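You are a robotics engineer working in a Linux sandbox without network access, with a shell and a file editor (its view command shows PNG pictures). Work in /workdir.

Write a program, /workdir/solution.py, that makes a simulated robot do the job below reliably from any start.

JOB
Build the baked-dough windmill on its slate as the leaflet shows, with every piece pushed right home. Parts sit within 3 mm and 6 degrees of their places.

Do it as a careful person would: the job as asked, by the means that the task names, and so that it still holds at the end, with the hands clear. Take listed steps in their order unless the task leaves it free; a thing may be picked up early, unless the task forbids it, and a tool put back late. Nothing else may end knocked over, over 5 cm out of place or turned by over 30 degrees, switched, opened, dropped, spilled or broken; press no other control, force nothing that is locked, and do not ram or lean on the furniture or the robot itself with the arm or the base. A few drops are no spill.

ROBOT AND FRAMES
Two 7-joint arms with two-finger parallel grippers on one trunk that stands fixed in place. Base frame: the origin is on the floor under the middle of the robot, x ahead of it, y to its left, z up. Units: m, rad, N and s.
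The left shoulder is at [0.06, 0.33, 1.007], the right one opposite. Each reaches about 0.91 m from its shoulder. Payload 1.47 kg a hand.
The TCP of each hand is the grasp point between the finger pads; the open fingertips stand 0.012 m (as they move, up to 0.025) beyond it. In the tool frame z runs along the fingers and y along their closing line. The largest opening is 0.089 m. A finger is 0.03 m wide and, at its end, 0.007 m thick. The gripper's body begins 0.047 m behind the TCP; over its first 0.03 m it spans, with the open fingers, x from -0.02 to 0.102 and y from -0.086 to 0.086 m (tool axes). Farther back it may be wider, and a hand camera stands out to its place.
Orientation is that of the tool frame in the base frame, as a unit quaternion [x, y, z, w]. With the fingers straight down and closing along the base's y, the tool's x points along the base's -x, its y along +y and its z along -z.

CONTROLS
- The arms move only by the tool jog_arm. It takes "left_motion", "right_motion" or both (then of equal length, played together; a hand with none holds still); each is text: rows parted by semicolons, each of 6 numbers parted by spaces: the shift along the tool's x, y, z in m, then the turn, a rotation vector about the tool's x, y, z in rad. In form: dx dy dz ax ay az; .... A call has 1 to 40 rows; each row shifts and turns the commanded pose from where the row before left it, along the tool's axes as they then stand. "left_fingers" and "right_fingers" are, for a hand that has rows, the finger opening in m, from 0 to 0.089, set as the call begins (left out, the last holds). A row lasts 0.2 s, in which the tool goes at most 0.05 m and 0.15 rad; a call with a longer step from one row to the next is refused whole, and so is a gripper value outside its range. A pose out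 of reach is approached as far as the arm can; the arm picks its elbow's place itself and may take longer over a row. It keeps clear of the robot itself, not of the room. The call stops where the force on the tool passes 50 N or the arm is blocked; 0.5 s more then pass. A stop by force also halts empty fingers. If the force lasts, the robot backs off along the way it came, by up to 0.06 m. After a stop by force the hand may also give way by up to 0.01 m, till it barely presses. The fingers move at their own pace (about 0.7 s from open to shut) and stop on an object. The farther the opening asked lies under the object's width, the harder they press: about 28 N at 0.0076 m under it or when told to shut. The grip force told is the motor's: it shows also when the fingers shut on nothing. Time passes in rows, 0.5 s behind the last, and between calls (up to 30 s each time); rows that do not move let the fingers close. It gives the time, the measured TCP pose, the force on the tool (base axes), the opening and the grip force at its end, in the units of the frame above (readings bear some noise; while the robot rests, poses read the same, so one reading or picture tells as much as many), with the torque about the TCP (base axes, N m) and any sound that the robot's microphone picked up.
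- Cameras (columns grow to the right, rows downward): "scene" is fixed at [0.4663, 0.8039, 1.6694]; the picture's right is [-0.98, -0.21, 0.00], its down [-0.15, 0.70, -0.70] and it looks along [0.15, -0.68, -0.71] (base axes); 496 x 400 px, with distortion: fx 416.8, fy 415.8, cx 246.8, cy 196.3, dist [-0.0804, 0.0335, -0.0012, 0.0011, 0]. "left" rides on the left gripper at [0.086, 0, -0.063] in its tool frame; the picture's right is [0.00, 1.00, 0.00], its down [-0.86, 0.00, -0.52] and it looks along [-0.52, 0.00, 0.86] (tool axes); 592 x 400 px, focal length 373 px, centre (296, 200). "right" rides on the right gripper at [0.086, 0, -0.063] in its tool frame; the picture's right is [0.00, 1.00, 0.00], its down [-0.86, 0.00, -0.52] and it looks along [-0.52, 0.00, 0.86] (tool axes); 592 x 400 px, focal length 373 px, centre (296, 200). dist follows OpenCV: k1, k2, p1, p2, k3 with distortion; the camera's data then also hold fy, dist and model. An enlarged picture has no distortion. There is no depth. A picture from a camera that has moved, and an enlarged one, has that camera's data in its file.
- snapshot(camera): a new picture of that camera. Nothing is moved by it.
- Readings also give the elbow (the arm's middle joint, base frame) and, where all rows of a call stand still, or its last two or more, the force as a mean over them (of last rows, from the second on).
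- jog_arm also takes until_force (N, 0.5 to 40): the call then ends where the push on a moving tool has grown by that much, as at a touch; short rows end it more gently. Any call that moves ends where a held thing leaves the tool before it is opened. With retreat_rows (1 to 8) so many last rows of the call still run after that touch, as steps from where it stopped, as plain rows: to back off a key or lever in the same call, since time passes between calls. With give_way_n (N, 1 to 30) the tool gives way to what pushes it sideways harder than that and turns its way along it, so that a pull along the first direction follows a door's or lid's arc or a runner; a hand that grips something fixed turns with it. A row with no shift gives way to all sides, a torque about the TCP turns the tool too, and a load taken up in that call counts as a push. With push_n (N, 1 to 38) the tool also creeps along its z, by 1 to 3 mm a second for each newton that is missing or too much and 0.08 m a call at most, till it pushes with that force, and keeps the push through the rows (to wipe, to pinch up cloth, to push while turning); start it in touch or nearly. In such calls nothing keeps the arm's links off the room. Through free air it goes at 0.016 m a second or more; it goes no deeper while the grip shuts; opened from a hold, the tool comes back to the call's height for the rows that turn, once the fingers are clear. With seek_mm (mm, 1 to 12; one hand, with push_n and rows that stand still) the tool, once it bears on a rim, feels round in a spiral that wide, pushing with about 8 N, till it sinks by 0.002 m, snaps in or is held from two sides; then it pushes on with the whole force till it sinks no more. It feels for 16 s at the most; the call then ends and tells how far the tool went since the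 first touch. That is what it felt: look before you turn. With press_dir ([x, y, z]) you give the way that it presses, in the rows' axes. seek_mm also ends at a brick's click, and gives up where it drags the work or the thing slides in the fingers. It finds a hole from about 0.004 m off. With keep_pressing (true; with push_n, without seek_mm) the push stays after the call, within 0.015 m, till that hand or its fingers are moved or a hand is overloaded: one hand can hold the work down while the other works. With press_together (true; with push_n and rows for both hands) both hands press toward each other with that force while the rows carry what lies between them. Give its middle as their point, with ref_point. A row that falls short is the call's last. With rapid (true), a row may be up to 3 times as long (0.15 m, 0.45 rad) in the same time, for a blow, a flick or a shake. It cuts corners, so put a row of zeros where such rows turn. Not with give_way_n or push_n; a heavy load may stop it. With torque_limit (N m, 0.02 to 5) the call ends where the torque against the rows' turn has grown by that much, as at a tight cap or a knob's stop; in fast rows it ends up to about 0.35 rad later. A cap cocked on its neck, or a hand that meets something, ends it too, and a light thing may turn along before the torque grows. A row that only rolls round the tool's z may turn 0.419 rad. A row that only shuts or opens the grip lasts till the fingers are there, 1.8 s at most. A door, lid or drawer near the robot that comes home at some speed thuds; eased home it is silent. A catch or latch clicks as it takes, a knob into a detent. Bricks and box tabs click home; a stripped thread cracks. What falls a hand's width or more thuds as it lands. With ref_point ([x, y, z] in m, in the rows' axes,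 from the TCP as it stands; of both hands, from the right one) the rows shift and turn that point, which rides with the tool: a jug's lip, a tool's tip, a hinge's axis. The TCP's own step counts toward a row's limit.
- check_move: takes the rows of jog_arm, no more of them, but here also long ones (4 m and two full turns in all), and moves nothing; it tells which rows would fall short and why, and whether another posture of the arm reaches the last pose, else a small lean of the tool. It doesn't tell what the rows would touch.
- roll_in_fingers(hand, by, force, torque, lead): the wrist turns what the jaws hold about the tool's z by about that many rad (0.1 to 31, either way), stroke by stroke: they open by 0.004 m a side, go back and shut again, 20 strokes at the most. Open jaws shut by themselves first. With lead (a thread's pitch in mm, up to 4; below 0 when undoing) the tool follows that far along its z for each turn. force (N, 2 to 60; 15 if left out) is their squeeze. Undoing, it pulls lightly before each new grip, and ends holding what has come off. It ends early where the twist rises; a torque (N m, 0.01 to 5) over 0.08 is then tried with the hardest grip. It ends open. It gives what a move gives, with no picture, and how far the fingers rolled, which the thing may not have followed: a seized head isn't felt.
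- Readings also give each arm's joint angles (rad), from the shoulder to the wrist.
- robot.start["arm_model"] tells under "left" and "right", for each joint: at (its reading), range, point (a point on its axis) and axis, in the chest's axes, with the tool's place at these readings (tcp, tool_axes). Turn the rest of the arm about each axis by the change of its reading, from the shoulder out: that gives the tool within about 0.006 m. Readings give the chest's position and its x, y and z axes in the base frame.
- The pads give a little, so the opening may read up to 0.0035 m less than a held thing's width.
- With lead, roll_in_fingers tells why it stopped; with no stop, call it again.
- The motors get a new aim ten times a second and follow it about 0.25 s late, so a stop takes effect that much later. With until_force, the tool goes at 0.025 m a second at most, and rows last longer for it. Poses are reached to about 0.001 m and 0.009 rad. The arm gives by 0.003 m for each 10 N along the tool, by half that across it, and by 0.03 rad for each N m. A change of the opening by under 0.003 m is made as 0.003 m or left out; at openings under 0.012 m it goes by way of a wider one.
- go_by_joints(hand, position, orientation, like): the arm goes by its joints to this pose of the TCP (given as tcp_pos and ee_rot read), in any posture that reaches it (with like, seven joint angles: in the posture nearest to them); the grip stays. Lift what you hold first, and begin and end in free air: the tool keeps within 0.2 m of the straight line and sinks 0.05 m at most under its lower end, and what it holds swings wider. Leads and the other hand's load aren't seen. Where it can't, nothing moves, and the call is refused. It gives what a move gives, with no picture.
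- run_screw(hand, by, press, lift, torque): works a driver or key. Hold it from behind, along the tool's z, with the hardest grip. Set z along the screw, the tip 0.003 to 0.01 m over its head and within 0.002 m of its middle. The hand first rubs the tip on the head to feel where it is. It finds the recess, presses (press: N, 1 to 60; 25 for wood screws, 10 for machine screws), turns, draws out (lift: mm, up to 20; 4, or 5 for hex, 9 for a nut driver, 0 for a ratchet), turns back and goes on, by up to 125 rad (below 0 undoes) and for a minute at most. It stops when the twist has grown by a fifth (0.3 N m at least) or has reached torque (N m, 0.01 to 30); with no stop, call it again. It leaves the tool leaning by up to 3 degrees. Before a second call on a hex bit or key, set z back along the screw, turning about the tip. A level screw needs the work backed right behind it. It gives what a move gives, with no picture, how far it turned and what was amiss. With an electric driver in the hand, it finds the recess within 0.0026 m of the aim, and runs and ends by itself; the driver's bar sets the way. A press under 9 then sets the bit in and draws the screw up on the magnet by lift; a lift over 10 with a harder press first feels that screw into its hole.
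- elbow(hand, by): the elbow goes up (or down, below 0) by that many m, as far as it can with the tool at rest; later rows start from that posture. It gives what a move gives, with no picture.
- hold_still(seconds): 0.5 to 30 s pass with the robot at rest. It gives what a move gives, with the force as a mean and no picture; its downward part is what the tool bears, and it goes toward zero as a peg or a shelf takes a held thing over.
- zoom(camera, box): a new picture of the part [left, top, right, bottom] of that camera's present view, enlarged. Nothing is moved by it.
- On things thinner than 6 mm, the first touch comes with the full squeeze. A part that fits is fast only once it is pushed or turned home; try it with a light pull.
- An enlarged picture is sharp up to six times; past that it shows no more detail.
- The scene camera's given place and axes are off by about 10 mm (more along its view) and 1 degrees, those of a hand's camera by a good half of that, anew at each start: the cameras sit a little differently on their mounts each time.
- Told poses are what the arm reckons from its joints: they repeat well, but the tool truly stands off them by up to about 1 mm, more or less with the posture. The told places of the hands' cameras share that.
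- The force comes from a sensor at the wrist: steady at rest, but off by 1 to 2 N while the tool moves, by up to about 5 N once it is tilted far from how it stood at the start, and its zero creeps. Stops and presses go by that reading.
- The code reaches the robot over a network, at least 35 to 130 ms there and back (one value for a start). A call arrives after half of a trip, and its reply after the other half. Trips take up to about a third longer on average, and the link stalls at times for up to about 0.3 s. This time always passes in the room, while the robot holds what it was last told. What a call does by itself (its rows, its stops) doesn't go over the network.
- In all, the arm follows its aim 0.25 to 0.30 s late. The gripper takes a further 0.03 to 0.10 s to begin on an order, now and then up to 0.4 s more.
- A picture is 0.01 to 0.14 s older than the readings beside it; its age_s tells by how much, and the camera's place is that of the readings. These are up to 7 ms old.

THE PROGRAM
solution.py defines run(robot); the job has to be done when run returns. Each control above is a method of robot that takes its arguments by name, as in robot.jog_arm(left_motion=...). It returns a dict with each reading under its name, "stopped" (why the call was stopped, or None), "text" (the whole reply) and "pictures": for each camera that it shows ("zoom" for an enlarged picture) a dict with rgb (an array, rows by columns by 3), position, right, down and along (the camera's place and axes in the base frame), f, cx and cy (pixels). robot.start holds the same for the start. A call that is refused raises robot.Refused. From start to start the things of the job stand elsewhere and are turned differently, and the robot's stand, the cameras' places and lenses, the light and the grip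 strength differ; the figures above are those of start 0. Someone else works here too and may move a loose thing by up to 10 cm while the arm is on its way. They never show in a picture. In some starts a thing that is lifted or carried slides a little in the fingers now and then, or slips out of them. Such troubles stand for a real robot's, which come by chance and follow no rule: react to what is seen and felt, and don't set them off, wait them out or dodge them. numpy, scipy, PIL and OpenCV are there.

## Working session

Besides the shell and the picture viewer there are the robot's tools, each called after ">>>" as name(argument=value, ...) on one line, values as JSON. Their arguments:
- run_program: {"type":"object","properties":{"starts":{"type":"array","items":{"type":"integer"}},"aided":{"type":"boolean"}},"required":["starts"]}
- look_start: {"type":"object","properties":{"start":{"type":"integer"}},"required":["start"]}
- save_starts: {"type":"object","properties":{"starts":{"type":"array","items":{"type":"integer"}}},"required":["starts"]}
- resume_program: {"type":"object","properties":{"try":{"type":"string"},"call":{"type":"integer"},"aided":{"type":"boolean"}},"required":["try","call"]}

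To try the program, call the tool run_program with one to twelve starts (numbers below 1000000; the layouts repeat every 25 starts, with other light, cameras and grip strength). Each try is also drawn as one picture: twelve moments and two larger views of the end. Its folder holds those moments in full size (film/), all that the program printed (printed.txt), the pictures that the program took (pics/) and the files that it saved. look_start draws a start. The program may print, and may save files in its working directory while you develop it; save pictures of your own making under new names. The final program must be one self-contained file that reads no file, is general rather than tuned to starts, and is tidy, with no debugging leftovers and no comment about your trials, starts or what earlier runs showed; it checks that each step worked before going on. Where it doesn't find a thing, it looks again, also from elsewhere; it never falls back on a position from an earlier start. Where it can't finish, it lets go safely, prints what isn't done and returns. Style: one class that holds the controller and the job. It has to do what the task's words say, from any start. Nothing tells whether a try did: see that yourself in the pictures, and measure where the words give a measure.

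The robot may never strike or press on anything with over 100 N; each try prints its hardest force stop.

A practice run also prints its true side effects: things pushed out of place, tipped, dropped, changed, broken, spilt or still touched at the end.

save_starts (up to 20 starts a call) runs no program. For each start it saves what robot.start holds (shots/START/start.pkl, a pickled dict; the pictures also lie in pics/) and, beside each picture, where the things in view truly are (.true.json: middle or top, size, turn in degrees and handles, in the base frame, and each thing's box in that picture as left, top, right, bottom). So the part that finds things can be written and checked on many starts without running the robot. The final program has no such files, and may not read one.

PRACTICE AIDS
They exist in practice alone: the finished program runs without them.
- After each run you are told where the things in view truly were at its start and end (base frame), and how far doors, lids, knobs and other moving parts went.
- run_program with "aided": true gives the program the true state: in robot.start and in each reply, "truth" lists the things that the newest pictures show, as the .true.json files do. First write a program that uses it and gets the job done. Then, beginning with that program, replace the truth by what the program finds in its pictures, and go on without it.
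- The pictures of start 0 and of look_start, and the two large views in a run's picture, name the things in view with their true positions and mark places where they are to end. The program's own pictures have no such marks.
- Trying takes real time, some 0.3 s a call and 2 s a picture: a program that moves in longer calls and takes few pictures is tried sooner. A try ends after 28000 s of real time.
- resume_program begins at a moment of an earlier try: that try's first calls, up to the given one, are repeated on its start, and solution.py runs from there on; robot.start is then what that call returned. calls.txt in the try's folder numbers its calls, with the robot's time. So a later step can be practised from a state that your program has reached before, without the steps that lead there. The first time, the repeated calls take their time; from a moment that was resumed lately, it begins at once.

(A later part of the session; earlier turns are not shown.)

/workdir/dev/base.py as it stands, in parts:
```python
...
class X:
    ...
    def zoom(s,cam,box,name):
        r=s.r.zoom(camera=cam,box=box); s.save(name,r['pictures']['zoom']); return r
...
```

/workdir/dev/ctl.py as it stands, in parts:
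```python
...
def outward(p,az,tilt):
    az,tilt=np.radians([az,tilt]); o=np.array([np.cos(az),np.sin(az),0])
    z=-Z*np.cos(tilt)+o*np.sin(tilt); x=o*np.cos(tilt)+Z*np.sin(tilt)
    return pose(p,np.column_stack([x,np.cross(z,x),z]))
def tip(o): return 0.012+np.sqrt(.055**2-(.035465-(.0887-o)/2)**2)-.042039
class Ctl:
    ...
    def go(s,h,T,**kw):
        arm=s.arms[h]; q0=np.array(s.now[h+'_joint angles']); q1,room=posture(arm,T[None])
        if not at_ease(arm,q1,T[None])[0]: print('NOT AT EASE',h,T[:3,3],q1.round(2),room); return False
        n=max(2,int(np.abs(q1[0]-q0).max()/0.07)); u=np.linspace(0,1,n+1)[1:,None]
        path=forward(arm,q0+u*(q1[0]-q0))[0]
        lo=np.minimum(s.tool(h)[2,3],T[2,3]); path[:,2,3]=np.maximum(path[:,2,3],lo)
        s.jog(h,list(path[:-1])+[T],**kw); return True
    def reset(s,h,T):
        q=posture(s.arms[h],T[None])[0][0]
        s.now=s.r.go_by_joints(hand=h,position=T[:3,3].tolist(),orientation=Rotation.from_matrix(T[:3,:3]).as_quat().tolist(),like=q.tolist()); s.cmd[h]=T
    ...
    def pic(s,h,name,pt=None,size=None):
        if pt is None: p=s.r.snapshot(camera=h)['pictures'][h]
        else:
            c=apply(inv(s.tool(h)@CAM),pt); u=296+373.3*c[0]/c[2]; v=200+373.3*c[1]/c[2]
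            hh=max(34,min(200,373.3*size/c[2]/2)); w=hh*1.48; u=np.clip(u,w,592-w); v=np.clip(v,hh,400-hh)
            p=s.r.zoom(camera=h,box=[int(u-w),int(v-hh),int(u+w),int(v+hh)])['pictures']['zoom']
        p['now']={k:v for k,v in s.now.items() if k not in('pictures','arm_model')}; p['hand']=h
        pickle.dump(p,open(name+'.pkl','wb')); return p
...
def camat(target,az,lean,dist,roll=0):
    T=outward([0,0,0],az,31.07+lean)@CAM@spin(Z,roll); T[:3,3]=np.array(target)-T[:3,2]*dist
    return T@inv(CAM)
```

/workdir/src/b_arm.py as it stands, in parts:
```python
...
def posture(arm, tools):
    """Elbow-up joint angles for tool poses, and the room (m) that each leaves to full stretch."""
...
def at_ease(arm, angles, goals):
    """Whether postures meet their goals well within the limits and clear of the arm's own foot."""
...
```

>>> run_program(starts=[1], aided=true)

```text
start 1: the program ran to its end; ended at 125 s after 70 calls; force stops 0; side effects: none; picture: runs/010_start1/film.png
truly, at the start (base frame, m): windmill base middle [0.61, 0.02, 0.763], turned -90.0 degrees; door wall middle [0.422, 0.365, 0.787], turned -90.0 degrees; two-window wall middle [0.474, 0.365, 0.787], turned -90.0 degrees; one-window wall middle [0.526, 0.365, 0.787], turned -90.0 degrees; picket fence middle [0.474, 0.255, 0.778], turned -90.0 degrees; little flour sack middle [0.479, 0.139, 0.773], turned -146.0 degrees; one-window wall middle [0.578, 0.365, 0.787], turned -90.0 degrees; picket fence middle [0.526, 0.255, 0.778], turned -90.0 degrees; little flour sack middle [0.455, 0.069, 0.773], turned 118.0 degrees; doorstep middle [0.39, 0.434, 0.763], turned -173.0 degrees; wheat sheaf middle [0.578, 0.228, 0.792], turned -90.0 degrees; gallery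 deck middle [0.55, -0.2, 0.765], turned -90.0 degrees; large tower storey middle [0.542, -0.336, 0.772], turned 89.0 degrees; medium tower storey middle [0.425, -0.345, 0.772], turned -120.0 degrees; small tower storey middle [0.425, -0.252, 0.772], turned -90.0 degrees; dark windmill roof middle [0.443, -0.155, 0.776], turned -177.0 degrees
truly, at the end (base frame, m): windmill base middle [0.61, 0.021, 0.763], turned -90.0 degrees; door wall middle [0.599, 0.02, 0.795], turned -90.0 degrees; two-window wall middle [0.67, 0.022, 0.795], turned -89.0 degrees; one-window wall middle [0.526, 0.365, 0.787], turned -90.0 degrees; picket fence middle [0.474, 0.255, 0.778], turned -90.0 degrees; little flour sack middle [0.479, 0.139, 0.773], turned -146.0 degrees; one-window wall middle [0.578, 0.365, 0.787], turned -90.0 degrees; picket fence middle [0.526, 0.255, 0.778], turned -90.0 degrees; little flour sack middle [0.455, 0.069, 0.773], turned 118.0 degrees; doorstep middle [0.39, 0.434, 0.763], turned -173.0 degrees; wheat sheaf middle [0.578, 0.228, 0.792], turned -90.0 degrees; gallery deck middle [0.55, -0.2, 0.765], turned -90.0 degrees; large tower storey middle [0.542, -0.336, 0.772], turned 89.0 degrees; medium tower storey middle [0.425, -0.345, 0.772], turned -120.0 degrees; small tower storey middle [0.425, -0.252, 0.772], turned -90.0 degrees; dark windmill roof middle [0.443, -0.155, 0.776], turned -177.0 degrees
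4  0.3  0.9  5.7 -0.   0. ] F [-0.3, -0.3, 0.2] o 0.0217 0.1 []
pre t 82.7 [0.474, 0.365, 0.8535] err [ 0.   0.   1.2 -1.4 -1.4 -1.4] F [-0.4, -0.2, 0.5] o 0.0217 0.0 []
settle t 83.9 [0.4739, 0.3652, 0.8549] err [ 0.1 -0.2  1.1 -4.2 -1.4 -2.8] F [-0.3, -0.1, 0.2] o 0.0217 0.0 []
settle t 85.1 [0.4738, 0.3652, 0.8548] err [ 0.3 -0.4  1.  -7.1 -1.4 -4.2] F [-0.4, 0.2, 0.2] o 0.0217 0.1 []
settle t 86.3 [0.4738, 0.3647, 0.8549] err [ 0.5 -0.1  0.9  2.8 -0.  -5.6] F [-0.3, 0.2, 0.2] o 0.0217 0.0 []
down t 88.0 [0.4735, 0.3651, 0.824] err [ 0.5 -0.1  0.7 -1.4 -4.2 -2.8] F [-0.4, 0.2, 0.2] o 0.0217 0.0 []
grip t 89.4 [0.4735, 0.3651, 0.8238] err [ 0.5 -0.1  0.9 -1.4 -1.4 -2.8] F [-0.4, 0.2, 0.2] o 0.0065 26.7 []
lift t 91.0 [0.4737, 0.3647, 0.8391] err [ 0.3  0.3  0.6 -1.4 -1.4 -2.8] F [-0.2, 0.3, -0.1] o 0.0065 26.4 []
lift2 t 92.2 [0.4739, 0.3656, 0.9243] err [ 0.1 -0.6  0.4  0.  -2.8 -2.8] F [-0.6, -0.1, -0.3] o 0.0065 26.4 []
over t 97.1 [0.6734, 0.0203, 0.9119] err [-0.4 -0.3  0.8 -1.4  4.2 -2.8] F [-0.5, 0.0, -0.2] o 0.0065 26.5 []
pre t 98.3 [0.6731, 0.0208, 0.845] err [-0.1 -0.8  1.7 -1.4  4.2 -2.8] F [-0.4, 0.2, -0.2] o 0.0065 26.3 []
settle t 99.6 [0.6735, 0.0195, 0.8472] err [-0.6 -0.3  1.3  2.8  2.8 -5.7] F [-0.4, -0.1, 0.0] o 0.0065 26.5 []
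settle t 100.8 [0.673, 0.0202, 0.8472] err [-0.6 -0.5  0.8 -4.2 -1.4  0. ] F [-0.3, -0.1, -0.2] o 0.0065 26.2 []
settle t 102.0 [0.6728, 0.0198, 0.8469] err [-0.4 -0.3  0.7 -5.6  2.8 -1.4] F [-0.3, -0.2, -0.3] o 0.0065 26.5 []
   truth two-window wall [0.672, 0.019, 0.811] -90.0 0
insert t 105.0 [0.6733, 0.0202, 0.8316] err [-0.3 -0.2 -4.9 -1.4  1.4 -2.8] F [-1.0, -0.3, 0.1] o 0.0059 26.6 ["stopped in row 11 (left hand): the force on the tool changed by as much as was asked; the commanded pose now lies on the row's line, as far along as the tool got"]
   truth two-window wall [0.672, 0.02, 0.796] -90.0 0
seek t 122.3 [0.6704, 0.0228, 0.8313] err [  2.9  -2.6   0.3  15.5   9.9 -18.4] F [-0.8, -3.2, 9.6] o 0.0059 25.8 ['the left tool went since the first touch: [-0.0029, 0.0027, -0.0001]']
   truth windmill base [0.61, 0.021, 0.763] -90.0 0
   truth two-window wall [0.67, 0.022, 0.796] -89.0 1
open t 123.8 [0.6704, 0.0227, 0.8312] err [ 0.   0.1  0.1 -2.8 -2.8  1.4] F [-0.4, 0.1, 0.2] o 0.022 0.1 []
up t 125.2 [0.6728, 0.0218, 0.9239] err [  0.2  -1.8   8.8  -5.7 -11.3  -8.5] F [-0.3, 0.1, 0.2] o 0.022 0.0 []
   truth windmill base [0.61, 0.021, 0.763] -90.0 0
   truth two-window wall [0.67, 0.022, 0.795] -89.0 0
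```

```bash
cd /workdir; cat runs/010_start1/printed.txt | cut -c1-330
```

```text
[-0.202, -0.524, -0.009, 2.335, 0.037, 1.159, -0.223] [-0.072, -0.548, 0.005, 2.356, 0.019, 1.159, -0.072]
go t 11.1 [0.5694, 0.02, 0.9456] err [-0.6  0.   0.1  0.5  0.6 -1.9] F [-0.4, 0.0, 0.5] o 0.0887 0.1 []
r1 t 11.9 [0.5691, 0.0203, 0.9456] err [-0.3 -0.3  0.1  0.5  0.6 -1.9] F [-0.7, 0.0, 0.1] o 0.0887 0.1 []
r2 t 12.8 [0.5691, 0.0203, 0.9456] err [-0.3 -0.3  0.1  0.5  0.6 -1.9] F [-0.5, 0.2, 0.1] o 0.0887 0.0 []
NOT AT EASE left [0.50753259 0.07915959 0.93029771] [[ 0.48 -0.03  0.    2.33  2.86  0.14 -2.89]] [0.27693779]
r1 t 13.7 [0.5691, 0.0203, 0.9456] err [-0.3 -0.3  0.1  0.5  0.6 -1.9] F [-0.7, 0.0, 0.0] o 0.0887 0.0 []
r2 t 14.5 [0.5691, 0.0203, 0.9456] err [-0.3 -0.3  0.1  0.5  0.6 -1.9] F [-0.5, 0.1, 0.4] o 0.0887 0.1 []
go t 18.6 [0.6368, 0.0046, 0.9375] err [ 0.  -0.1  0.4  0.  -2.4 -1. ] F [-0.7, 0.1, 0.5] o 0.0887 0.1 []
r1 t 19.4 [0.6366, 0.0048, 0.9374] err [ 0.2 -0.3  0.5 -0.1 -2.3  1.4] F [-0.3, 0.1, 0.2] o 0.0887 0.2 []
go t 25.6 [0.617, 0.0603, 0.9352] err [ 0.1  0.2  0.5 -2.9  1.   3.2] F [-0.1, 0.5, 0.9] o 0.0887 0.0 []
r1 t 26.5 [0.6173, 0.0608, 0.935] err [-0.2 -0.3  0.7 -4.8 -0.6  2.1] F [-0.5, 0.3, 0.5] o 0.0887 0.1 []
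go t 36.0 [0.5788, -0.0066, 0.9357] err [-0.3  0.2 -0.  -1.5 -1.7 -3.7] F [-0.2, -0.2, -0.3] o 0.0887 0.1 []
r1 t 36.8 [0.5789, -0.0065, 0.9355] err [-0.4  0.1  0.2 -0.9  0.6 -1.2] F [0.0, -0.1, -0.3] o 0.0887 0.1 []
go t 39.7 [0.5688, 0.0202, 0.8751] err [ 0.  -0.2  0.6 -1.4  2.5 -2.5] F [-0.7, 0.7, 0.3] o 0.0887 0.0 []
r1 t 40.5 [0.5689, 0.0201, 0.8751] err [-0.1 -0.1  0.6 -0.9  0.6 -4.4] F [-0.7, 0.1, 0.3] o 0.0887 0.1 []
over t 45.6 [0.4222, 0.3656, 0.9142] err [-0.2 -0.6  1.1  0.  -0.  -4. ] F [-0.3, 0.3, 0.0] o 0.0887 0.1 []
pre t 46.8 [0.4224, 0.3649, 0.8442] err [-0.4  0.1  1.1 -2.  -2.  -4. ] F [-0.1, -0.1, 0.4] o 0.0887 0.1 []
settle t 48.1 [0.4224, 0.3652, 0.8453] err [-0.8 -0.1  1.1  2.   4.   2. ] F [-0.3, 0.3, 0.1] o 0.0887 0.0 []
settle t 49.3 [0.4211, 0.3652, 0.8452] err [ 0.1 -0.3  1.2 -0.   2.  -2. ] F [0.0, 0.1, 0.1] o 0.0887 0.0 []
settle t 50.5 [0.4228, 0.3652, 0.8455] err [-0.7 -0.5  1.1 -2.   0.  -6. ] F [-0.2, 0.1, 0.2] o 0.0887 0.1 []
down t 52.1 [0.4224, 0.3647, 0.8142] err [-0.4  0.3  1.1 -2.  -2.  -4. ] F [-0.3, 0.1, 0.2] o 0.0887 0.0 []
grip t 53.7 [0.4228, 0.3651, 0.8159] err [-0.8 -0.1 -0.6 -4.   0.  -2. ] F [-1.7, 0.2, 5.0] o 0.0753 17.1 []
lift t 55.4 [0.4221, 0.3651, 0.8297] err [-0.1 -0.1  0.6 -4.   2.  -2. ] F [-0.5, 0.2, -0.2] o 0.0753 16.7 []
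lift2 t 56.6 [0.4222, 0.3654, 0.9142] err [-0.2 -0.4  1.1 -4.   2.  -2. ] F [0.0, 0.2, -0.3] o 0.0753 15.9 []
over t 60.5 [0.5987, 0.0202, 0.9029] err [ 0.3 -0.2  0.4  6.   2.   2. ] F [-0.3, 0.1, -0.2] o 0.0747 15.8 []
pre t 61.7 [0.5988, 0.0203, 0.8368] err [ 0.2 -0.3  0.5  2.  -2.   2. ] F [-0.2, 0.1, -0.3] o 0.0747 16.3 []
settle t 62.9 [0.5995, 0.0199, 0.8374] err [-0.3 -0.2  0.4  4.  -4.   4. ] F [0.1, -0.1, -0.2] o 0.0747 16.1 []
settle t 64.1 [0.5986, 0.0201, 0.8373] err [ 0.1 -0.3  0.4 -2.  -0.   4. ] F [-0.2, 0.3, -0.5] o 0.0747 16.7 []
settle t 65.3 [0.5993, 0.0195, 0.8374] err [-0.2  0.2  0.4  0.  -2.   4. ] F [-0.2, 0.2, -0.2] o 0.0747 16.7 []
   truth door wall [0.598, 0.018, 0.809] -90.0 0
insert t 68.0 [0.5998, 0.0202, 0.8237] err [-0.8 -0.2 -6.4 -2.   0.   0. ] F [0.4, 0.6, 0.9] o 0.0753 16.4 ["stopped in row 10 (left hand): the force on the tool changed by as much as was asked; the commanded pose now lies on the row's line, as far along as the tool got"]
   truth door wall [0.599, 0.019, 0.796] -90.0 0
push t 70.8 [0.6012, 0.0199, 0.8235] err [-1.4  0.3  0.2  2.   6.   0. ] F [-2.6, 4.1, 14.2] o 0.0753 16.8 []
   truth windmill base [0.61, 0.02, 0.763] -90.0 0
   truth door wall [0.6, 0.019, 0.796] -90.0 2
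open t 72.7 [0.601, 0.0199, 0.8235] err [0.2 0.  0.  0.  0.  0. ] F [-0.4, 0.1, 0.2] o 0.0887 0.1 []
up t 74.1 [0.5971, 0.0197, 0.9139] err [ 1.9  0.3  9.4  2.  -6.   2. ] F [-0.4, 0.1, 0.3] o 0.0887 0.0 []
   truth windmill base [0.61, 0.02, 0.763] -90.0 0
   truth door wall [0.599, 0.019, 0.795] -90.0 0
over t 81.5 [0.4736, 0.3647, 0.9238] err [ 0.4  0.3  0.9  5.7 -0.   0. ] F [-0.3, -0.3, 0.2] o 0.0217 0.1 []
pre t 82.7 [0.474, 0.365, 0.8535] err [ 0.   0.   1.2 -1.4 -1.4 -1.4] F [-0.4, -0.2, 0.5] o 0.0217 0.0 []
settle t 83.9 [0.4739, 0.3652, 0.8549] err [ 0.1 -0.2  1.1 -4.2 -1.4 -2.8] F [-0.3, -0.1, 0.2] o 0.0217 0.0 []
settle t 85.1 [0.4738, 0.3652, 0.8548] err [ 0.3 -0.4  1.  -7.1 -1.4 -4.2] F [-0.4, 0.2, 0.2] o 0.0217 0.1 []
settle t 86.3 [0.4738, 0.3647, 0.8549] err [ 0.5 -0.1  0.9  2.8 -0.  -5.6] F [-0.3, 0.2, 0.2] o 0.0217 0.0 []
down t 88.0 [0.4735, 0.3651, 0.824] err [ 0.5 -0.1  0.7 -1.4 -4.2 -2.8] F [-0.4, 0.2, 0.2] o 0.0217 0.0 []
grip t 89.4 [0.4735, 0.3651, 0.8238] err [ 0.5 -0.1  0.9 -1.4 -1.4 -2.8] F [-0.4, 0.2, 0.2] o 0.0065 26.7 []
lift t 91.0 [0.4737, 0.3647, 0.8391] err [ 0.3  0.3  0.6 -1.4 -1.4 -2.8] F [-0.2, 0.3, -0.1] o 0.0065 26.4 []
lift2 t 92.2 [0.4739, 0.3656, 0.9243] err [ 0.1 -0.6  0.4  0.  -2.8 -2.8] F [-0.6, -0.1, -0.3] o 0.0065 26.4 []
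over t 97.1 [0.6734, 0.0203, 0.9119] err [-0.4 -0.3  0.8 -1.4  4.2 -2.8] F [-0.5, 0.0, -0.2] o 0.0065 26.5 []
pre t 98.3 [0.6731, 0.0208, 0.845] err [-0.1 -0.8  1.7 -1.4  4.2 -2.8] F [-0.4, 0.2, -0.2] o 0.0065 26.3 []
settle t 99.6 [0.6735, 0.0195, 0.8472] err [-0.6 -0.3  1.3  2.8  2.8 -5.7] F [-0.4, -0.1, 0.0] o 0.0065 26.5 []
settle t 100.8 [0.673, 0.0202, 0.8472] err [-0.6 -0.5  0.8 -4.2 -1.4  0. ] F [-0.3, -0.1, -0.2] o 0.0065 26.2 []
settle t 102.0 [0.6728, 0.0198, 0.8469] err [-0.4 -0.3  0.7 -5.6  2.8 -1.4] F [-0.3, -0.2, -0.3] o 0.0065 26.5 []
   truth two-window wall [0.672, 0.019, 0.811] -90.0 0
insert t 105.0 [0.6733, 0.0202, 0.8316] err [-0.3 -0.2 -4.9 -1.4  1.4 -2.8] F [-1.0, -0.3, 0.1] o 0.0059 26.6 ["stopped in row 11 (left hand): the force on the tool changed by as much as was asked; the commanded pose now lies on the row's line, as far along as the tool got"]
   truth two-window wall [0.672, 0.02, 0.796] -90.0 0
seek t 122.3 [0.6704, 0.0228, 0.8313] err [  2.9  -2.6   0.3  15.5   9.9 -18.4] F [-0.8, -3.2, 9.6] o 0.0059 25.8 ['the left tool went since the first touch: [-0.0029, 0.0027, -0.0001]']
   truth windmill base [0.61, 0.021, 0.763] -90.0 0
   truth two-window wall [0.67, 0.022, 0.796] -89.0 1
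open t 123.8 [0.6704, 0.0227, 0.8312] err [ 0.   0.1  0.1 -2.8 -2.8  1.4] F [-0.4, 0.1, 0.2] o 0.022 0.1 []
up t 125.2 [0.6728, 0.0218, 0.9239] err [  0.2  -1.8   8.8  -5.7 -11.3  -8.5] F [-0.3, 0.1, 0.2] o 0.022 0.0 []
   truth windmill base [0.61, 0.021, 0.763] -90.0 0
   truth two-window wall [0.67, 0.022, 0.795] -89.0 0
```

```bash
cd /workdir
sed -i 's|np.abs(q1\[0\]-q0).max()/0.07|np.abs(q1[0]-q0).max()/0.125|' dev/ctl.py
cat > dev/e2.py <<'E'
def run(robot):
    import time; t0=time.time()
    c=Ctl(robot)
    B=np.array([t for t in robot.start['truth'] if t['name']=='windmill base'][0]['centre'])+[0,0,0.011]
    pickle.dump(robot.start['truth'],open('truth.pkl','wb'))
    park={'left':outward([0.36,0.50,1.08],25,20),'right':outward([0.36,-0.50,1.08],-25,20)}
    c.reset('left',park['left']); c.reset('right',park['right'])
    for h,sg in (('left',1),('right',-1)):
        arm=c.arms[h]; az=np.degrees(np.arctan2(B[1]-0.33*sg,B[0]-0.06))
        if h=='left':
            c.go(h,camat([0.64,0.03,0.774],0,5,0.45)); c.pic(h,'wide')
        cands=[]
        for roll in (0,-75,75):
            for lean,da in ((0,0),(10,0),(20,0),(30,0),(40,0)):
                T=camat(B,az,lean,0.31,roll)
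                q,room=posture(arm,T[None])
                if at_ease(arm,q,T[None])[0] and room[0]>0.02: cands.append((q[0,6],T)); break
        for i,(_,T) in enumerate(sorted(cands,key=lambda a:a[0])):
            c.go(h,T); c.pic(h,f'cal_{h}{i}')
        spots=[(0.0,0.33),(-0.19,0.36),(-0.19,0.08)] if h=='left' else [(0.0,-0.28),(-0.17,-0.34),(-0.19,-0.08)]
        for i,(dx,dy) in enumerate(spots):
            for lean in (0,-15,10,-30):
                T=camat(B+[dx,dy,-0.02],0,lean,0.33); q,room=posture(arm,T[None])
                if at_ease(arm,q,T[None])[0]: break
            c.go(h,T); c.pic(h,f'sur_{h}{i}')
            if i==1:
                for k,b in enumerate(([30,262,230,397],[400,262,592,392])):
                    p=robot.zoom(camera=h,box=b)['pictures']['zoom']; p['now']={k:v for k,v in c.now.items() if k!='pictures'}; p['hand']=h; pickle.dump(p,open(f'fin_{h}{k}.pkl','wb'))
        if h=='left': c.go(h,park[h])
    print('real',time.time()-t0)
E
cat src/a_geom.py src/b_arm.py dev/ctl.py dev/e2.py > solution.py
```

```text
(no output)
```

>>> run_program(starts=[0,1,2,4,7,8,9,12,18,19,21,23], aided=true)

```text
start 0: the program ran to its end; ended at 58 s after 33 calls; force stops 0; side effects: none; picture: runs/011_start0/film.png
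truly, at the start (base frame, m): windmill base middle [0.76, -0.08, 0.763], turned -90.0 degrees; door wall middle [0.572, 0.265, 0.787], turned -90.0 degrees; two-window wall middle [0.624, 0.265, 0.787], turned -90.0 degrees; one-window wall middle [0.676, 0.265, 0.787], turned -90.0 degrees; picket fence middle [0.624, 0.155, 0.778], turned -90.0 degrees; little flour sack middle [0.582, 0.057, 0.773], turned -37.0 degrees; one-window wall middle [0.728, 0.265, 0.787], turned -90.0 degrees; picket fence middle [0.676, 0.155, 0.778], turned -90.0 degrees; little flour sack middle [0.633, -0.028, 0.773], turned 170.0 degrees; doorstep middle [0.521, 0.366, 0.75], turned -7.0 degrees; wheat sheaf middle [0.728, 0.128, 0.792], turned -90.0 degrees; gallery deck middle [0.7, -0.3, 0.765], turned -90.0 degrees; large tower storey middle [0.72, -0.435, 0.772], turned -90.0 degrees; medium tower storey middle [0.605, -0.445, 0.772], turned -90.0 degrees; small tower storey middle [0.575, -0.352, 0.772], turned -90.0 degrees; dark windmill roof middle [0.575, -0.239, 0.776], turned 0.0 degrees
truly, at the end (base frame, m): windmill base middle [0.76, -0.08, 0.763], turned -90.0 degrees; door wall middle [0.572, 0.265, 0.787], turned -90.0 degrees; two-window wall middle [0.624, 0.265, 0.787], turned -90.0 degrees; one-window wall middle [0.676, 0.265, 0.787], turned -90.0 degrees; picket fence middle [0.624, 0.155, 0.778], turned -90.0 degrees; little flour sack middle [0.582, 0.057, 0.773], turned -37.0 degrees; one-window wall middle [0.728, 0.265, 0.787], turned -90.0 degrees; picket fence middle [0.676, 0.155, 0.778], turned -90.0 degrees; little flour sack middle [0.633, -0.028, 0.773], turned 170.0 degrees; doorstep middle [0.521, 0.366, 0.75], turned -7.0 degrees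; wheat sheaf middle [0.728, 0.128, 0.792], turned -90.0 degrees; gallery deck middle [0.7, -0.3, 0.765], turned -90.0 degrees; large tower storey middle [0.72, -0.435, 0.772], turned -90.0 degrees; medium tower storey middle [0.605, -0.445, 0.772], turned -90.0 degrees; small tower storey middle [0.575, -0.352, 0.772], turned -90.0 degrees; dark windmill roof middle [0.575, -0.239, 0.776], turned 0.0 degrees
real 82.00186777114868

start 1: the program ran to its end; ended at 55 s after 33 calls; force stops 0; side effects: none; picture: runs/011_start1/film.png
truly, at the start (base frame, m): windmill base middle [0.61, 0.02, 0.763], turned -90.0 degrees; door wall middle [0.422, 0.365, 0.787], turned -90.0 degrees; two-window wall middle [0.474, 0.365, 0.787], turned -90.0 degrees; one-window wall middle [0.526, 0.365, 0.787], turned -90.0 degrees; picket fence middle [0.474, 0.255, 0.778], turned -90.0 degrees; little flour sack middle [0.479, 0.139, 0.773], turned -146.0 degrees; one-window wall middle [0.578, 0.365, 0.787], turned -90.0 degrees; picket fence middle [0.526, 0.255, 0.778], turned -90.0 degrees; little flour sack middle [0.455, 0.069, 0.773], turned 118.0 degrees; doorstep middle [0.39, 0.434, 0.763], turned -173.0 degrees; wheat sheaf middle [0.578, 0.228, 0.792], turned -90.0 degrees; gallery deck middle [0.55, -0.2, 0.765], turned -90.0 degrees; large tower storey middle [0.542, -0.336, 0.772], turned 89.0 degrees; medium tower storey middle [0.425, -0.345, 0.772], turned -120.0 degrees; small tower storey middle [0.425, -0.252, 0.772], turned -90.0 degrees; dark windmill roof middle [0.443, -0.155, 0.776], turned -177.0 degrees
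truly, at the end (base frame, m): windmill base middle [0.61, 0.02, 0.763], turned -90.0 degrees; door wall middle [0.422, 0.365, 0.787], turned -90.0 degrees; two-window wall middle [0.474, 0.365, 0.787], turned -90.0 degrees; one-window wall middle [0.526, 0.365, 0.787], turned -90.0 degrees; picket fence middle [0.474, 0.255, 0.778], turned -90.0 degrees; little flour sack middle [0.479, 0.139, 0.773], turned -146.0 degrees; one-window wall middle [0.578, 0.365, 0.787], turned -90.0 degrees; picket fence middle [0.526, 0.255, 0.778], turned -90.0 degrees; little flour sack middle [0.455, 0.069, 0.773], turned 118.0 degrees; doorstep middle [0.39, 0.434, 0.763], turned -173.0 degrees; wheat sheaf middle [0.578, 0.228, 0.792], turned -90.0 degrees; gallery deck middle [0.55, -0.2, 0.765], turned -90.0 degrees; large tower storey middle [0.542, -0.336, 0.772], turned 89.0 degrees; medium tower storey middle [0.425, -0.345, 0.772], turned -120.0 degrees; small tower storey middle [0.425, -0.252, 0.772], turned -90.0 degrees; dark windmill roof middle [0.443, -0.155, 0.776], turned -177.0 degrees
real 79.59309577941895

start 2: the program ran to its end; ended at 55 s after 33 calls; force stops 0; side effects: none; picture: runs/011_start2/film.png
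truly, at the start (base frame, m): windmill base middle [0.61, 0.02, 0.763], turned -90.0 degrees; door wall middle [0.422, 0.365, 0.787], turned -90.0 degrees; two-window wall middle [0.474, 0.365, 0.787], turned -90.0 degrees; one-window wall middle [0.526, 0.365, 0.787], turned -90.0 degrees; picket fence middle [0.474, 0.255, 0.778], turned -90.0 degrees; little flour sack middle [0.399, 0.155, 0.773], turned 44.0 degrees; one-window wall middle [0.578, 0.365, 0.787], turned -90.0 degrees; picket fence middle [0.526, 0.255, 0.778], turned -90.0 degrees; little flour sack middle [0.475, 0.077, 0.773], turned -135.0 degrees; doorstep middle [0.355, 0.197, 0.75], turned 111.0 degrees; wheat sheaf middle [0.578, 0.228, 0.792], turned -90.0 degrees; gallery deck middle [0.55, -0.2, 0.765], turned -90.0 degrees; large tower storey middle [0.57, -0.335, 0.772], turned -90.0 degrees; medium tower storey middle [0.413, -0.336, 0.772], turned -23.0 degrees; small tower storey middle [0.425, -0.252, 0.772], turned -90.0 degrees; dark windmill roof middle [0.419, -0.148, 0.776], turned -132.0 degrees
truly, at the end (base frame, m): windmill base middle [0.61, 0.02, 0.763], turned -90.0 degrees; door wall middle [0.422, 0.365, 0.787], turned -90.0 degrees; two-window wall middle [0.474, 0.365, 0.787], turned -90.0 degrees; one-window wall middle [0.526, 0.365, 0.787], turned -90.0 degrees; picket fence middle [0.474, 0.255, 0.778], turned -90.0 degrees; little flour sack middle [0.399, 0.155, 0.773], turned 44.0 degrees; one-window wall middle [0.578, 0.365, 0.787], turned -90.0 degrees; picket fence middle [0.526, 0.255, 0.778], turned -90.0 degrees; little flour sack middle [0.475, 0.077, 0.773], turned -135.0 degrees; doorstep middle [0.355, 0.197, 0.75], turned 111.0 degrees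; wheat sheaf middle [0.578, 0.228, 0.792], turned -90.0 degrees; gallery deck middle [0.55, -0.2, 0.765], turned -90.0 degrees; large tower storey middle [0.57, -0.335, 0.772], turned -90.0 degrees; medium tower storey middle [0.413, -0.336, 0.772], turned -23.0 degrees; small tower storey middle [0.425, -0.252, 0.772], turned -90.0 degrees; dark windmill roof middle [0.419, -0.148, 0.776], turned -132.0 degrees
real 78.64815664291382

start 4: the program ran to its end; ended at 59 s after 33 calls; force stops 0; side effects: none; picture: runs/011_start4/film.png
truly, at the start (base frame, m): windmill base middle [0.76, 0.07, 0.763], turned -90.0 degrees; door wall middle [0.572, 0.415, 0.787], turned -90.0 degrees; two-window wall middle [0.624, 0.415, 0.787], turned -90.0 degrees; one-window wall middle [0.676, 0.415, 0.787], turned -90.0 degrees; picket fence middle [0.624, 0.305, 0.778], turned -90.0 degrees; little flour sack middle [0.575, 0.198, 0.773], turned -90.0 degrees; one-window wall middle [0.728, 0.415, 0.787], turned -90.0 degrees; picket fence middle [0.676, 0.305, 0.778], turned -90.0 degrees; little flour sack middle [0.606, 0.147, 0.773], turned -25.0 degrees; doorstep middle [0.507, 0.273, 0.749], turned -79.0 degrees; wheat sheaf middle [0.728, 0.278, 0.792], turned -90.0 degrees; gallery deck middle [0.7, -0.15, 0.765], turned -90.0 degrees; large tower storey middle [0.736, -0.286, 0.772], turned 73.0 degrees; medium tower storey middle [0.538, -0.275, 0.772], turned 178.0 degrees; small tower storey middle [0.575, -0.202, 0.772], turned -90.0 degrees; dark windmill roof middle [0.575, -0.089, 0.776], turned 0.0 degrees
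truly, at the end (base frame, m): windmill base middle [0.76, 0.07, 0.763], turned -90.0 degrees; door wall middle [0.572, 0.415, 0.787], turned -90.0 degrees; two-window wall middle [0.624, 0.415, 0.787], turned -90.0 degrees; one-window wall middle [0.676, 0.415, 0.787], turned -90.0 degrees; picket fence middle [0.624, 0.305, 0.778], turned -90.0 degrees; little flour sack middle [0.575, 0.198, 0.773], turned -90.0 degrees; one-window wall middle [0.728, 0.415, 0.787], turned -90.0 degrees; picket fence middle [0.676, 0.305, 0.778], turned -90.0 degrees; little flour sack middle [0.606, 0.147, 0.773], turned -25.0 degrees; doorstep middle [0.507, 0.273, 0.749], turned -79.0 degrees; wheat sheaf middle [0.728, 0.278, 0.792], turned -90.0 degrees; gallery deck middle [0.7, -0.15, 0.765], turned -90.0 degrees; large tower storey middle [0.736, -0.286, 0.772], turned 73.0 degrees; medium tower storey middle [0.538, -0.275, 0.772], turned 178.0 degrees; small tower storey middle [0.575, -0.202, 0.772], turned -90.0 degrees; dark windmill roof middle [0.575, -0.089, 0.776], turned 0.0 degrees
real 94.32148933410645

start 7: the program ran to its end; ended at 57 s after 33 calls; force stops 0; side effects: none; picture: runs/011_start7/film.png
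truly, at the start (base frame, m): windmill base middle [0.683, 0.057, 0.763], turned 91.0 degrees; door wall middle [0.472, 0.365, 0.787], turned -90.0 degrees; two-window wall middle [0.524, 0.365, 0.787], turned -90.0 degrees; one-window wall middle [0.576, 0.365, 0.787], turned -90.0 degrees; picket fence middle [0.524, 0.255, 0.778], turned -90.0 degrees; little flour sack middle [0.448, 0.169, 0.773], turned 5.0 degrees; one-window wall middle [0.628, 0.365, 0.787], turned -90.0 degrees; picket fence middle [0.576, 0.255, 0.778], turned -90.0 degrees; little flour sack middle [0.524, 0.059, 0.773], turned 111.0 degrees; doorstep middle [0.404, 0.367, 0.75], turned 79.0 degrees; wheat sheaf middle [0.531, 0.184, 0.788], turned -113.0 degrees; gallery deck middle [0.618, -0.219, 0.765], turned 179.0 degrees; large tower storey middle [0.63, -0.36, 0.772], turned 70.0 degrees; medium tower storey middle [0.459, -0.354, 0.772], turned 44.0 degrees; small tower storey middle [0.475, -0.252, 0.772], turned -90.0 degrees; dark windmill roof middle [0.47, -0.152, 0.776], turned -45.0 degrees
truly, at the end (base frame, m): windmill base middle [0.683, 0.057, 0.763], turned 91.0 degrees; door wall middle [0.472, 0.365, 0.787], turned -90.0 degrees; two-window wall middle [0.524, 0.365, 0.787], turned -90.0 degrees; one-window wall middle [0.576, 0.365, 0.787], turned -90.0 degrees; picket fence middle [0.524, 0.255, 0.778], turned -90.0 degrees; little flour sack middle [0.448, 0.169, 0.773], turned 5.0 degrees; one-window wall middle [0.628, 0.365, 0.787], turned -90.0 degrees; picket fence middle [0.576, 0.255, 0.778], turned -90.0 degrees; little flour sack middle [0.524, 0.059, 0.773], turned 111.0 degrees; doorstep middle [0.404, 0.367, 0.75], turned 79.0 degrees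; wheat sheaf middle [0.531, 0.184, 0.788], turned -113.0 degrees; gallery deck middle [0.618, -0.219, 0.765], turned 179.0 degrees; large tower storey middle [0.63, -0.36, 0.772], turned 70.0 degrees; medium tower storey middle [0.459, -0.354, 0.772], turned 44.0 degrees; small tower storey middle [0.475, -0.252, 0.772], turned -90.0 degrees; dark windmill roof middle [0.47, -0.152, 0.776], turned -45.0 degrees
real 94.59680938720703

start 8: the program ran to its end; ended at 57 s after 33 calls; force stops 0; side effects: none; picture: runs/011_start8/film.png
truly, at the start (base frame, m): windmill base middle [0.56, 0.07, 0.763], turned -90.0 degrees; door wall middle [0.372, 0.415, 0.787], turned -90.0 degrees; two-window wall middle [0.424, 0.415, 0.787], turned -90.0 degrees; one-window wall middle [0.476, 0.415, 0.787], turned -90.0 degrees; picket fence middle [0.424, 0.305, 0.778], turned -90.0 degrees; little flour sack middle [0.336, 0.226, 0.773], turned -5.0 degrees; one-window wall middle [0.528, 0.415, 0.787], turned -90.0 degrees; picket fence middle [0.476, 0.305, 0.778], turned -90.0 degrees; little flour sack middle [0.343, 0.129, 0.773], turned 82.0 degrees; doorstep middle [0.37, 0.305, 0.768], turned -90.0 degrees; wheat sheaf middle [0.403, 0.17, 0.788], turned 97.0 degrees; gallery deck middle [0.5, -0.15, 0.765], turned -90.0 degrees; large tower storey middle [0.521, -0.296, 0.772], turned 9.0 degrees; medium tower storey middle [0.37, -0.287, 0.772], turned -135.0 degrees; small tower storey middle [0.375, -0.202, 0.772], turned -90.0 degrees; dark windmill roof middle [0.36, -0.086, 0.776], turned -86.0 degrees
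truly, at the end (base frame, m): windmill base middle [0.56, 0.07, 0.763], turned -90.0 degrees; door wall middle [0.372, 0.415, 0.787], turned -90.0 degrees; two-window wall middle [0.424, 0.415, 0.787], turned -90.0 degrees; one-window wall middle [0.476, 0.415, 0.787], turned -90.0 degrees; picket fence middle [0.424, 0.305, 0.778], turned -90.0 degrees; little flour sack middle [0.336, 0.226, 0.773], turned -5.0 degrees; one-window wall middle [0.528, 0.415, 0.787], turned -90.0 degrees; picket fence middle [0.476, 0.305, 0.778], turned -90.0 degrees; little flour sack middle [0.343, 0.129, 0.773], turned 82.0 degrees; doorstep middle [0.37, 0.305, 0.768], turned -90.0 degrees; wheat sheaf middle [0.403, 0.17, 0.788], turned 97.0 degrees; gallery deck middle [0.5, -0.15, 0.765], turned -90.0 degrees; large tower storey middle [0.521, -0.296, 0.772], turned 9.0 degrees; medium tower storey middle [0.37, -0.287, 0.772], turned -135.0 degrees; small tower storey middle [0.375, -0.202, 0.772], turned -90.0 degrees; dark windmill roof middle [0.36, -0.086, 0.776], turned -86.0 degrees
real 81.55182886123657

start 9: the program ran to its end; ended at 59 s after 33 calls; force stops 0; side effects: none; picture: runs/011_start9/film.png
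truly, at the start (base frame, m): windmill base middle [0.61, 0.07, 0.763], turned -90.0 degrees; door wall middle [0.422, 0.415, 0.787], turned -90.0 degrees; two-window wall middle [0.474, 0.415, 0.787], turned -90.0 degrees; one-window wall middle [0.526, 0.415, 0.787], turned -90.0 degrees; picket fence middle [0.474, 0.305, 0.778], turned -90.0 degrees; little flour sack middle [0.398, 0.185, 0.773], turned 16.0 degrees; one-window wall middle [0.578, 0.415, 0.787], turned -90.0 degrees; picket fence middle [0.526, 0.305, 0.778], turned -90.0 degrees; little flour sack middle [0.455, 0.139, 0.773], turned -58.0 degrees; doorstep middle [0.365, 0.237, 0.755], turned -136.0 degrees; wheat sheaf middle [0.578, 0.278, 0.792], turned -90.0 degrees; gallery deck middle [0.55, -0.15, 0.765], turned -90.0 degrees; large tower storey middle [0.558, -0.302, 0.772], turned 148.0 degrees; medium tower storey middle [0.395, -0.275, 0.772], turned 178.0 degrees; small tower storey middle [0.4, -0.19, 0.772], turned 175.0 degrees; dark windmill roof middle [0.425, -0.089, 0.776], turned 0.0 degrees
truly, at the end (base frame, m): windmill base middle [0.61, 0.07, 0.763], turned -90.0 degrees; door wall middle [0.422, 0.415, 0.787], turned -90.0 degrees; two-window wall middle [0.474, 0.415, 0.787], turned -90.0 degrees; one-window wall middle [0.526, 0.415, 0.787], turned -90.0 degrees; picket fence middle [0.474, 0.305, 0.778], turned -90.0 degrees; little flour sack middle [0.398, 0.185, 0.773], turned 16.0 degrees; one-window wall middle [0.578, 0.415, 0.787], turned -90.0 degrees; picket fence middle [0.526, 0.305, 0.778], turned -90.0 degrees; little flour sack middle [0.455, 0.139, 0.773], turned -58.0 degrees; doorstep middle [0.365, 0.237, 0.755], turned -136.0 degrees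; wheat sheaf middle [0.578, 0.278, 0.792], turned -90.0 degrees; gallery deck middle [0.55, -0.15, 0.765], turned -90.0 degrees; large tower storey middle [0.558, -0.302, 0.772], turned 148.0 degrees; medium tower storey middle [0.395, -0.275, 0.772], turned 178.0 degrees; small tower storey middle [0.4, -0.19, 0.772], turned 175.0 degrees; dark windmill roof middle [0.425, -0.089, 0.776], turned 0.0 degrees
real 92.71304297447205

start 12: the program ran to its end; ended at 60 s after 33 calls; force stops 0; side effects: none; picture: runs/011_start12/film.png
truly, at the start (base frame, m): windmill base middle [0.76, -0.03, 0.763], turned -90.0 degrees; door wall middle [0.572, 0.315, 0.787], turned -90.0 degrees; two-window wall middle [0.624, 0.315, 0.787], turned -90.0 degrees; one-window wall middle [0.676, 0.315, 0.787], turned -90.0 degrees; picket fence middle [0.624, 0.205, 0.778], turned -90.0 degrees; little flour sack middle [0.561, 0.076, 0.773], turned -63.0 degrees; one-window wall middle [0.728, 0.315, 0.787], turned -90.0 degrees; picket fence middle [0.676, 0.205, 0.778], turned -90.0 degrees; little flour sack middle [0.611, -0.021, 0.773], turned 157.0 degrees; wheat sheaf middle [0.728, 0.178, 0.792], turned -90.0 degrees; gallery deck middle [0.7, -0.25, 0.765], turned -90.0 degrees; large tower storey middle [0.69, -0.414, 0.772], turned 26.0 degrees; medium tower storey middle [0.55, -0.408, 0.772], turned 59.0 degrees; small tower storey middle [0.575, -0.302, 0.772], turned -90.0 degrees; dark windmill roof middle [0.557, -0.191, 0.776], turned 105.0 degrees; finial middle [0.728, 0.234, 0.774], turned -90.0 degrees
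truly, at the end (base frame, m): windmill base middle [0.76, -0.03, 0.763], turned -90.0 degrees; door wall middle [0.572, 0.315, 0.787], turned -90.0 degrees; two-window wall middle [0.624, 0.315, 0.787], turned -90.0 degrees; one-window wall middle [0.676, 0.315, 0.787], turned -90.0 degrees; picket fence middle [0.624, 0.205, 0.778], turned -90.0 degrees; little flour sack middle [0.561, 0.076, 0.773], turned -63.0 degrees; one-window wall middle [0.728, 0.315, 0.787], turned -90.0 degrees; picket fence middle [0.676, 0.205, 0.778], turned -90.0 degrees; little flour sack middle [0.611, -0.021, 0.773], turned 157.0 degrees; doorstep middle [0.531, 0.229, 0.763], turned -101.0 degrees; wheat sheaf middle [0.728, 0.178, 0.792], turned -90.0 degrees; gallery deck middle [0.7, -0.25, 0.765], turned -90.0 degrees; large tower storey middle [0.69, -0.414, 0.772], turned 26.0 degrees; medium tower storey middle [0.55, -0.408, 0.772], turned 59.0 degrees; small tower storey middle [0.575, -0.302, 0.772], turned -90.0 degrees; dark windmill roof middle [0.557, -0.191, 0.776], turned 105.0 degrees
real 92.73277711868286

start 18: the program ran to its end; ended at 58 s after 33 calls; force stops 0; side effects: none; picture: runs/011_start18/film.png
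truly, at the start (base frame, m): windmill base middle [0.71, 0.07, 0.763], turned -90.0 degrees; door wall middle [0.522, 0.415, 0.787], turned -90.0 degrees; two-window wall middle [0.574, 0.415, 0.787], turned -90.0 degrees; one-window wall middle [0.626, 0.415, 0.787], turned -90.0 degrees; picket fence middle [0.574, 0.305, 0.778], turned -90.0 degrees; little flour sack middle [0.515, 0.092, 0.773], turned -124.0 degrees; one-window wall middle [0.678, 0.415, 0.787], turned -90.0 degrees; picket fence middle [0.626, 0.305, 0.778], turned -90.0 degrees; little flour sack middle [0.575, 0.174, 0.773], turned 137.0 degrees; doorstep middle [0.52, 0.528, 0.751], turned 177.0 degrees; wheat sheaf middle [0.678, 0.278, 0.792], turned -90.0 degrees; gallery deck middle [0.65, -0.15, 0.765], turned -90.0 degrees; large tower storey middle [0.644, -0.283, 0.772], turned 102.0 degrees; medium tower storey middle [0.487, -0.307, 0.772], turned 63.0 degrees; small tower storey middle [0.494, -0.184, 0.772], turned 1.0 degrees; dark windmill roof middle [0.525, -0.089, 0.776], turned 0.0 degrees
truly, at the end (base frame, m): windmill base middle [0.71, 0.07, 0.763], turned -90.0 degrees; door wall middle [0.522, 0.415, 0.787], turned -90.0 degrees; two-window wall middle [0.574, 0.415, 0.787], turned -90.0 degrees; one-window wall middle [0.626, 0.415, 0.787], turned -90.0 degrees; picket fence middle [0.574, 0.305, 0.778], turned -90.0 degrees; little flour sack middle [0.515, 0.092, 0.773], turned -124.0 degrees; one-window wall middle [0.678, 0.415, 0.787], turned -90.0 degrees; picket fence middle [0.626, 0.305, 0.778], turned -90.0 degrees; little flour sack middle [0.575, 0.174, 0.773], turned 137.0 degrees; doorstep middle [0.52, 0.528, 0.751], turned 177.0 degrees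; wheat sheaf middle [0.678, 0.278, 0.792], turned -90.0 degrees; gallery deck middle [0.65, -0.15, 0.765], turned -90.0 degrees; large tower storey middle [0.644, -0.283, 0.772], turned 102.0 degrees; medium tower storey middle [0.487, -0.307, 0.772], turned 63.0 degrees; small tower storey middle [0.494, -0.184, 0.772], turned 1.0 degrees; dark windmill roof middle [0.525, -0.089, 0.776], turned 0.0 degrees
real 93.52249431610107

start 19: the program ran to its end; ended at 60 s after 33 calls; force stops 0; side effects: none; picture: runs/011_start19/film.png
truly, at the start (base frame, m): windmill base middle [0.71, 0.02, 0.763], turned -90.0 degrees; door wall middle [0.522, 0.365, 0.787], turned -90.0 degrees; two-window wall middle [0.574, 0.365, 0.787], turned -90.0 degrees; one-window wall middle [0.626, 0.365, 0.787], turned -90.0 degrees; picket fence middle [0.574, 0.255, 0.778], turned -90.0 degrees; little flour sack middle [0.513, 0.162, 0.773], turned 114.0 degrees; one-window wall middle [0.678, 0.365, 0.787], turned -90.0 degrees; picket fence middle [0.626, 0.255, 0.778], turned -90.0 degrees; little flour sack middle [0.579, 0.131, 0.773], turned 26.0 degrees; doorstep middle [0.484, 0.084, 0.763], turned 16.0 degrees; wheat sheaf middle [0.689, 0.186, 0.788], turned -166.0 degrees; gallery deck middle [0.65, -0.2, 0.765], turned -90.0 degrees; large tower storey middle [0.659, -0.355, 0.772], turned 48.0 degrees; medium tower storey middle [0.555, -0.345, 0.772], turned -90.0 degrees; small tower storey middle [0.525, -0.252, 0.772], turned -90.0 degrees; dark windmill roof middle [0.509, -0.14, 0.776], turned -40.0 degrees
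truly, at the end (base frame, m): windmill base middle [0.71, 0.02, 0.763], turned -90.0 degrees; door wall middle [0.522, 0.365, 0.787], turned -90.0 degrees; two-window wall middle [0.574, 0.365, 0.787], turned -90.0 degrees; one-window wall middle [0.626, 0.365, 0.787], turned -90.0 degrees; picket fence middle [0.574, 0.255, 0.778], turned -90.0 degrees; little flour sack middle [0.513, 0.162, 0.773], turned 114.0 degrees; one-window wall middle [0.678, 0.365, 0.787], turned -90.0 degrees; picket fence middle [0.626, 0.255, 0.778], turned -90.0 degrees; little flour sack middle [0.579, 0.131, 0.773], turned 26.0 degrees; doorstep middle [0.484, 0.084, 0.763], turned 16.0 degrees; wheat sheaf middle [0.689, 0.186, 0.788], turned -166.0 degrees; gallery deck middle [0.65, -0.2, 0.765], turned -90.0 degrees; large tower storey middle [0.659, -0.355, 0.772], turned 48.0 degrees; medium tower storey middle [0.555, -0.345, 0.772], turned -90.0 degrees; small tower storey middle [0.525, -0.252, 0.772], turned -90.0 degrees; dark windmill roof middle [0.509, -0.14, 0.776], turned -40.0 degrees
real 96.7170193195343

start 21: the program ran to its end; ended at 56 s after 33 calls; force stops 0; side effects: none; picture: runs/011_start21/film.png
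truly, at the start (base frame, m): windmill base middle [0.56, -0.08, 0.763], turned -90.0 degrees; door wall middle [0.372, 0.265, 0.787], turned -90.0 degrees; two-window wall middle [0.424, 0.265, 0.787], turned -90.0 degrees; one-window wall middle [0.476, 0.265, 0.787], turned -90.0 degrees; picket fence middle [0.424, 0.155, 0.778], turned -90.0 degrees; little flour sack middle [0.363, 0.009, 0.773], turned -139.0 degrees; one-window wall middle [0.528, 0.265, 0.787], turned -90.0 degrees; picket fence middle [0.476, 0.155, 0.778], turned -90.0 degrees; little flour sack middle [0.347, -0.105, 0.773], turned -97.0 degrees; doorstep middle [0.32, 0.222, 0.758], turned 154.0 degrees; wheat sheaf middle [0.338, 0.106, 0.788], turned 120.0 degrees; gallery deck middle [0.5, -0.3, 0.765], turned -90.0 degrees; large tower storey middle [0.496, -0.462, 0.772], turned -112.0 degrees; medium tower storey middle [0.405, -0.445, 0.772], turned -90.0 degrees; small tower storey middle [0.375, -0.352, 0.772], turned -90.0 degrees; dark windmill roof middle [0.375, -0.239, 0.776], turned 0.0 degrees
truly, at the end (base frame, m): windmill base middle [0.56, -0.08, 0.763], turned -90.0 degrees; door wall middle [0.372, 0.265, 0.787], turned -90.0 degrees; two-window wall middle [0.424, 0.265, 0.787], turned -90.0 degrees; one-window wall middle [0.476, 0.265, 0.787], turned -90.0 degrees; picket fence middle [0.424, 0.155, 0.778], turned -90.0 degrees; little flour sack middle [0.363, 0.009, 0.773], turned -139.0 degrees; one-window wall middle [0.528, 0.265, 0.787], turned -90.0 degrees; picket fence middle [0.476, 0.155, 0.778], turned -90.0 degrees; little flour sack middle [0.347, -0.105, 0.773], turned -97.0 degrees; doorstep middle [0.32, 0.222, 0.758], turned 154.0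 degrees; wheat sheaf middle [0.338, 0.106, 0.788], turned 120.0 degrees; gallery deck middle [0.5, -0.3, 0.765], turned -90.0 degrees; medium tower storey middle [0.405, -0.445, 0.772], turned -90.0 degrees; small tower storey middle [0.375, -0.352, 0.772], turned -90.0 degrees; dark windmill roof middle [0.375, -0.239, 0.776], turned 0.0 degrees; finial middle [0.528, 0.184, 0.774], turned -90.0 degrees
real 92.6842269897461

start 23: the program ran to its end; ended at 60 s after 33 calls; force stops 0; side effects: none; picture: runs/011_start23/film.png
truly, at the start (base frame, m): windmill base middle [0.685, 0.047, 0.763], turned -91.0 degrees; door wall middle [0.472, 0.365, 0.787], turned -90.0 degrees; two-window wall middle [0.524, 0.365, 0.787], turned -90.0 degrees; one-window wall middle [0.576, 0.365, 0.787], turned -90.0 degrees; picket fence middle [0.524, 0.255, 0.778], turned -90.0 degrees; little flour sack middle [0.458, 0.167, 0.773], turned -10.0 degrees; one-window wall middle [0.628, 0.365, 0.787], turned -90.0 degrees; picket fence middle [0.576, 0.255, 0.778], turned -90.0 degrees; little flour sack middle [0.464, -0.027, 0.773], turned -164.0 degrees; doorstep middle [0.411, 0.281, 0.758], turned 144.0 degrees; wheat sheaf middle [0.466, 0.108, 0.788], turned 24.0 degrees; gallery deck middle [0.614, -0.216, 0.765], turned 171.0 degrees; large tower storey middle [0.601, -0.344, 0.772], turned -70.0 degrees; medium tower storey middle [0.505, -0.345, 0.772], turned -90.0 degrees; small tower storey middle [0.481, -0.259, 0.772], turned 82.0 degrees; dark windmill roof middle [0.475, -0.139, 0.776], turned 0.0 degrees
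truly, at the end (base frame, m): windmill base middle [0.685, 0.047, 0.763], turned -91.0 degrees; door wall middle [0.472, 0.365, 0.787], turned -90.0 degrees; two-window wall middle [0.524, 0.365, 0.787], turned -90.0 degrees; one-window wall middle [0.576, 0.365, 0.787], turned -90.0 degrees; picket fence middle [0.524, 0.255, 0.778], turned -90.0 degrees; little flour sack middle [0.458, 0.167, 0.773], turned -10.0 degrees; one-window wall middle [0.628, 0.365, 0.787], turned -90.0 degrees; picket fence middle [0.576, 0.255, 0.778], turned -90.0 degrees; little flour sack middle [0.464, -0.027, 0.773], turned -164.0 degrees; doorstep middle [0.411, 0.281, 0.758], turned 144.0 degrees; wheat sheaf middle [0.466, 0.108, 0.788], turned 24.0 degrees; gallery deck middle [0.614, -0.216, 0.765], turned 171.0 degrees; large tower storey middle [0.601, -0.344, 0.772], turned -70.0 degrees; medium tower storey middle [0.505, -0.345, 0.772], turned -90.0 degrees; small tower storey middle [0.481, -0.259, 0.772], turned 82.0 degrees; dark windmill roof middle [0.475, -0.139, 0.776], turned 0.0 degrees
real 100.0626630783081
```

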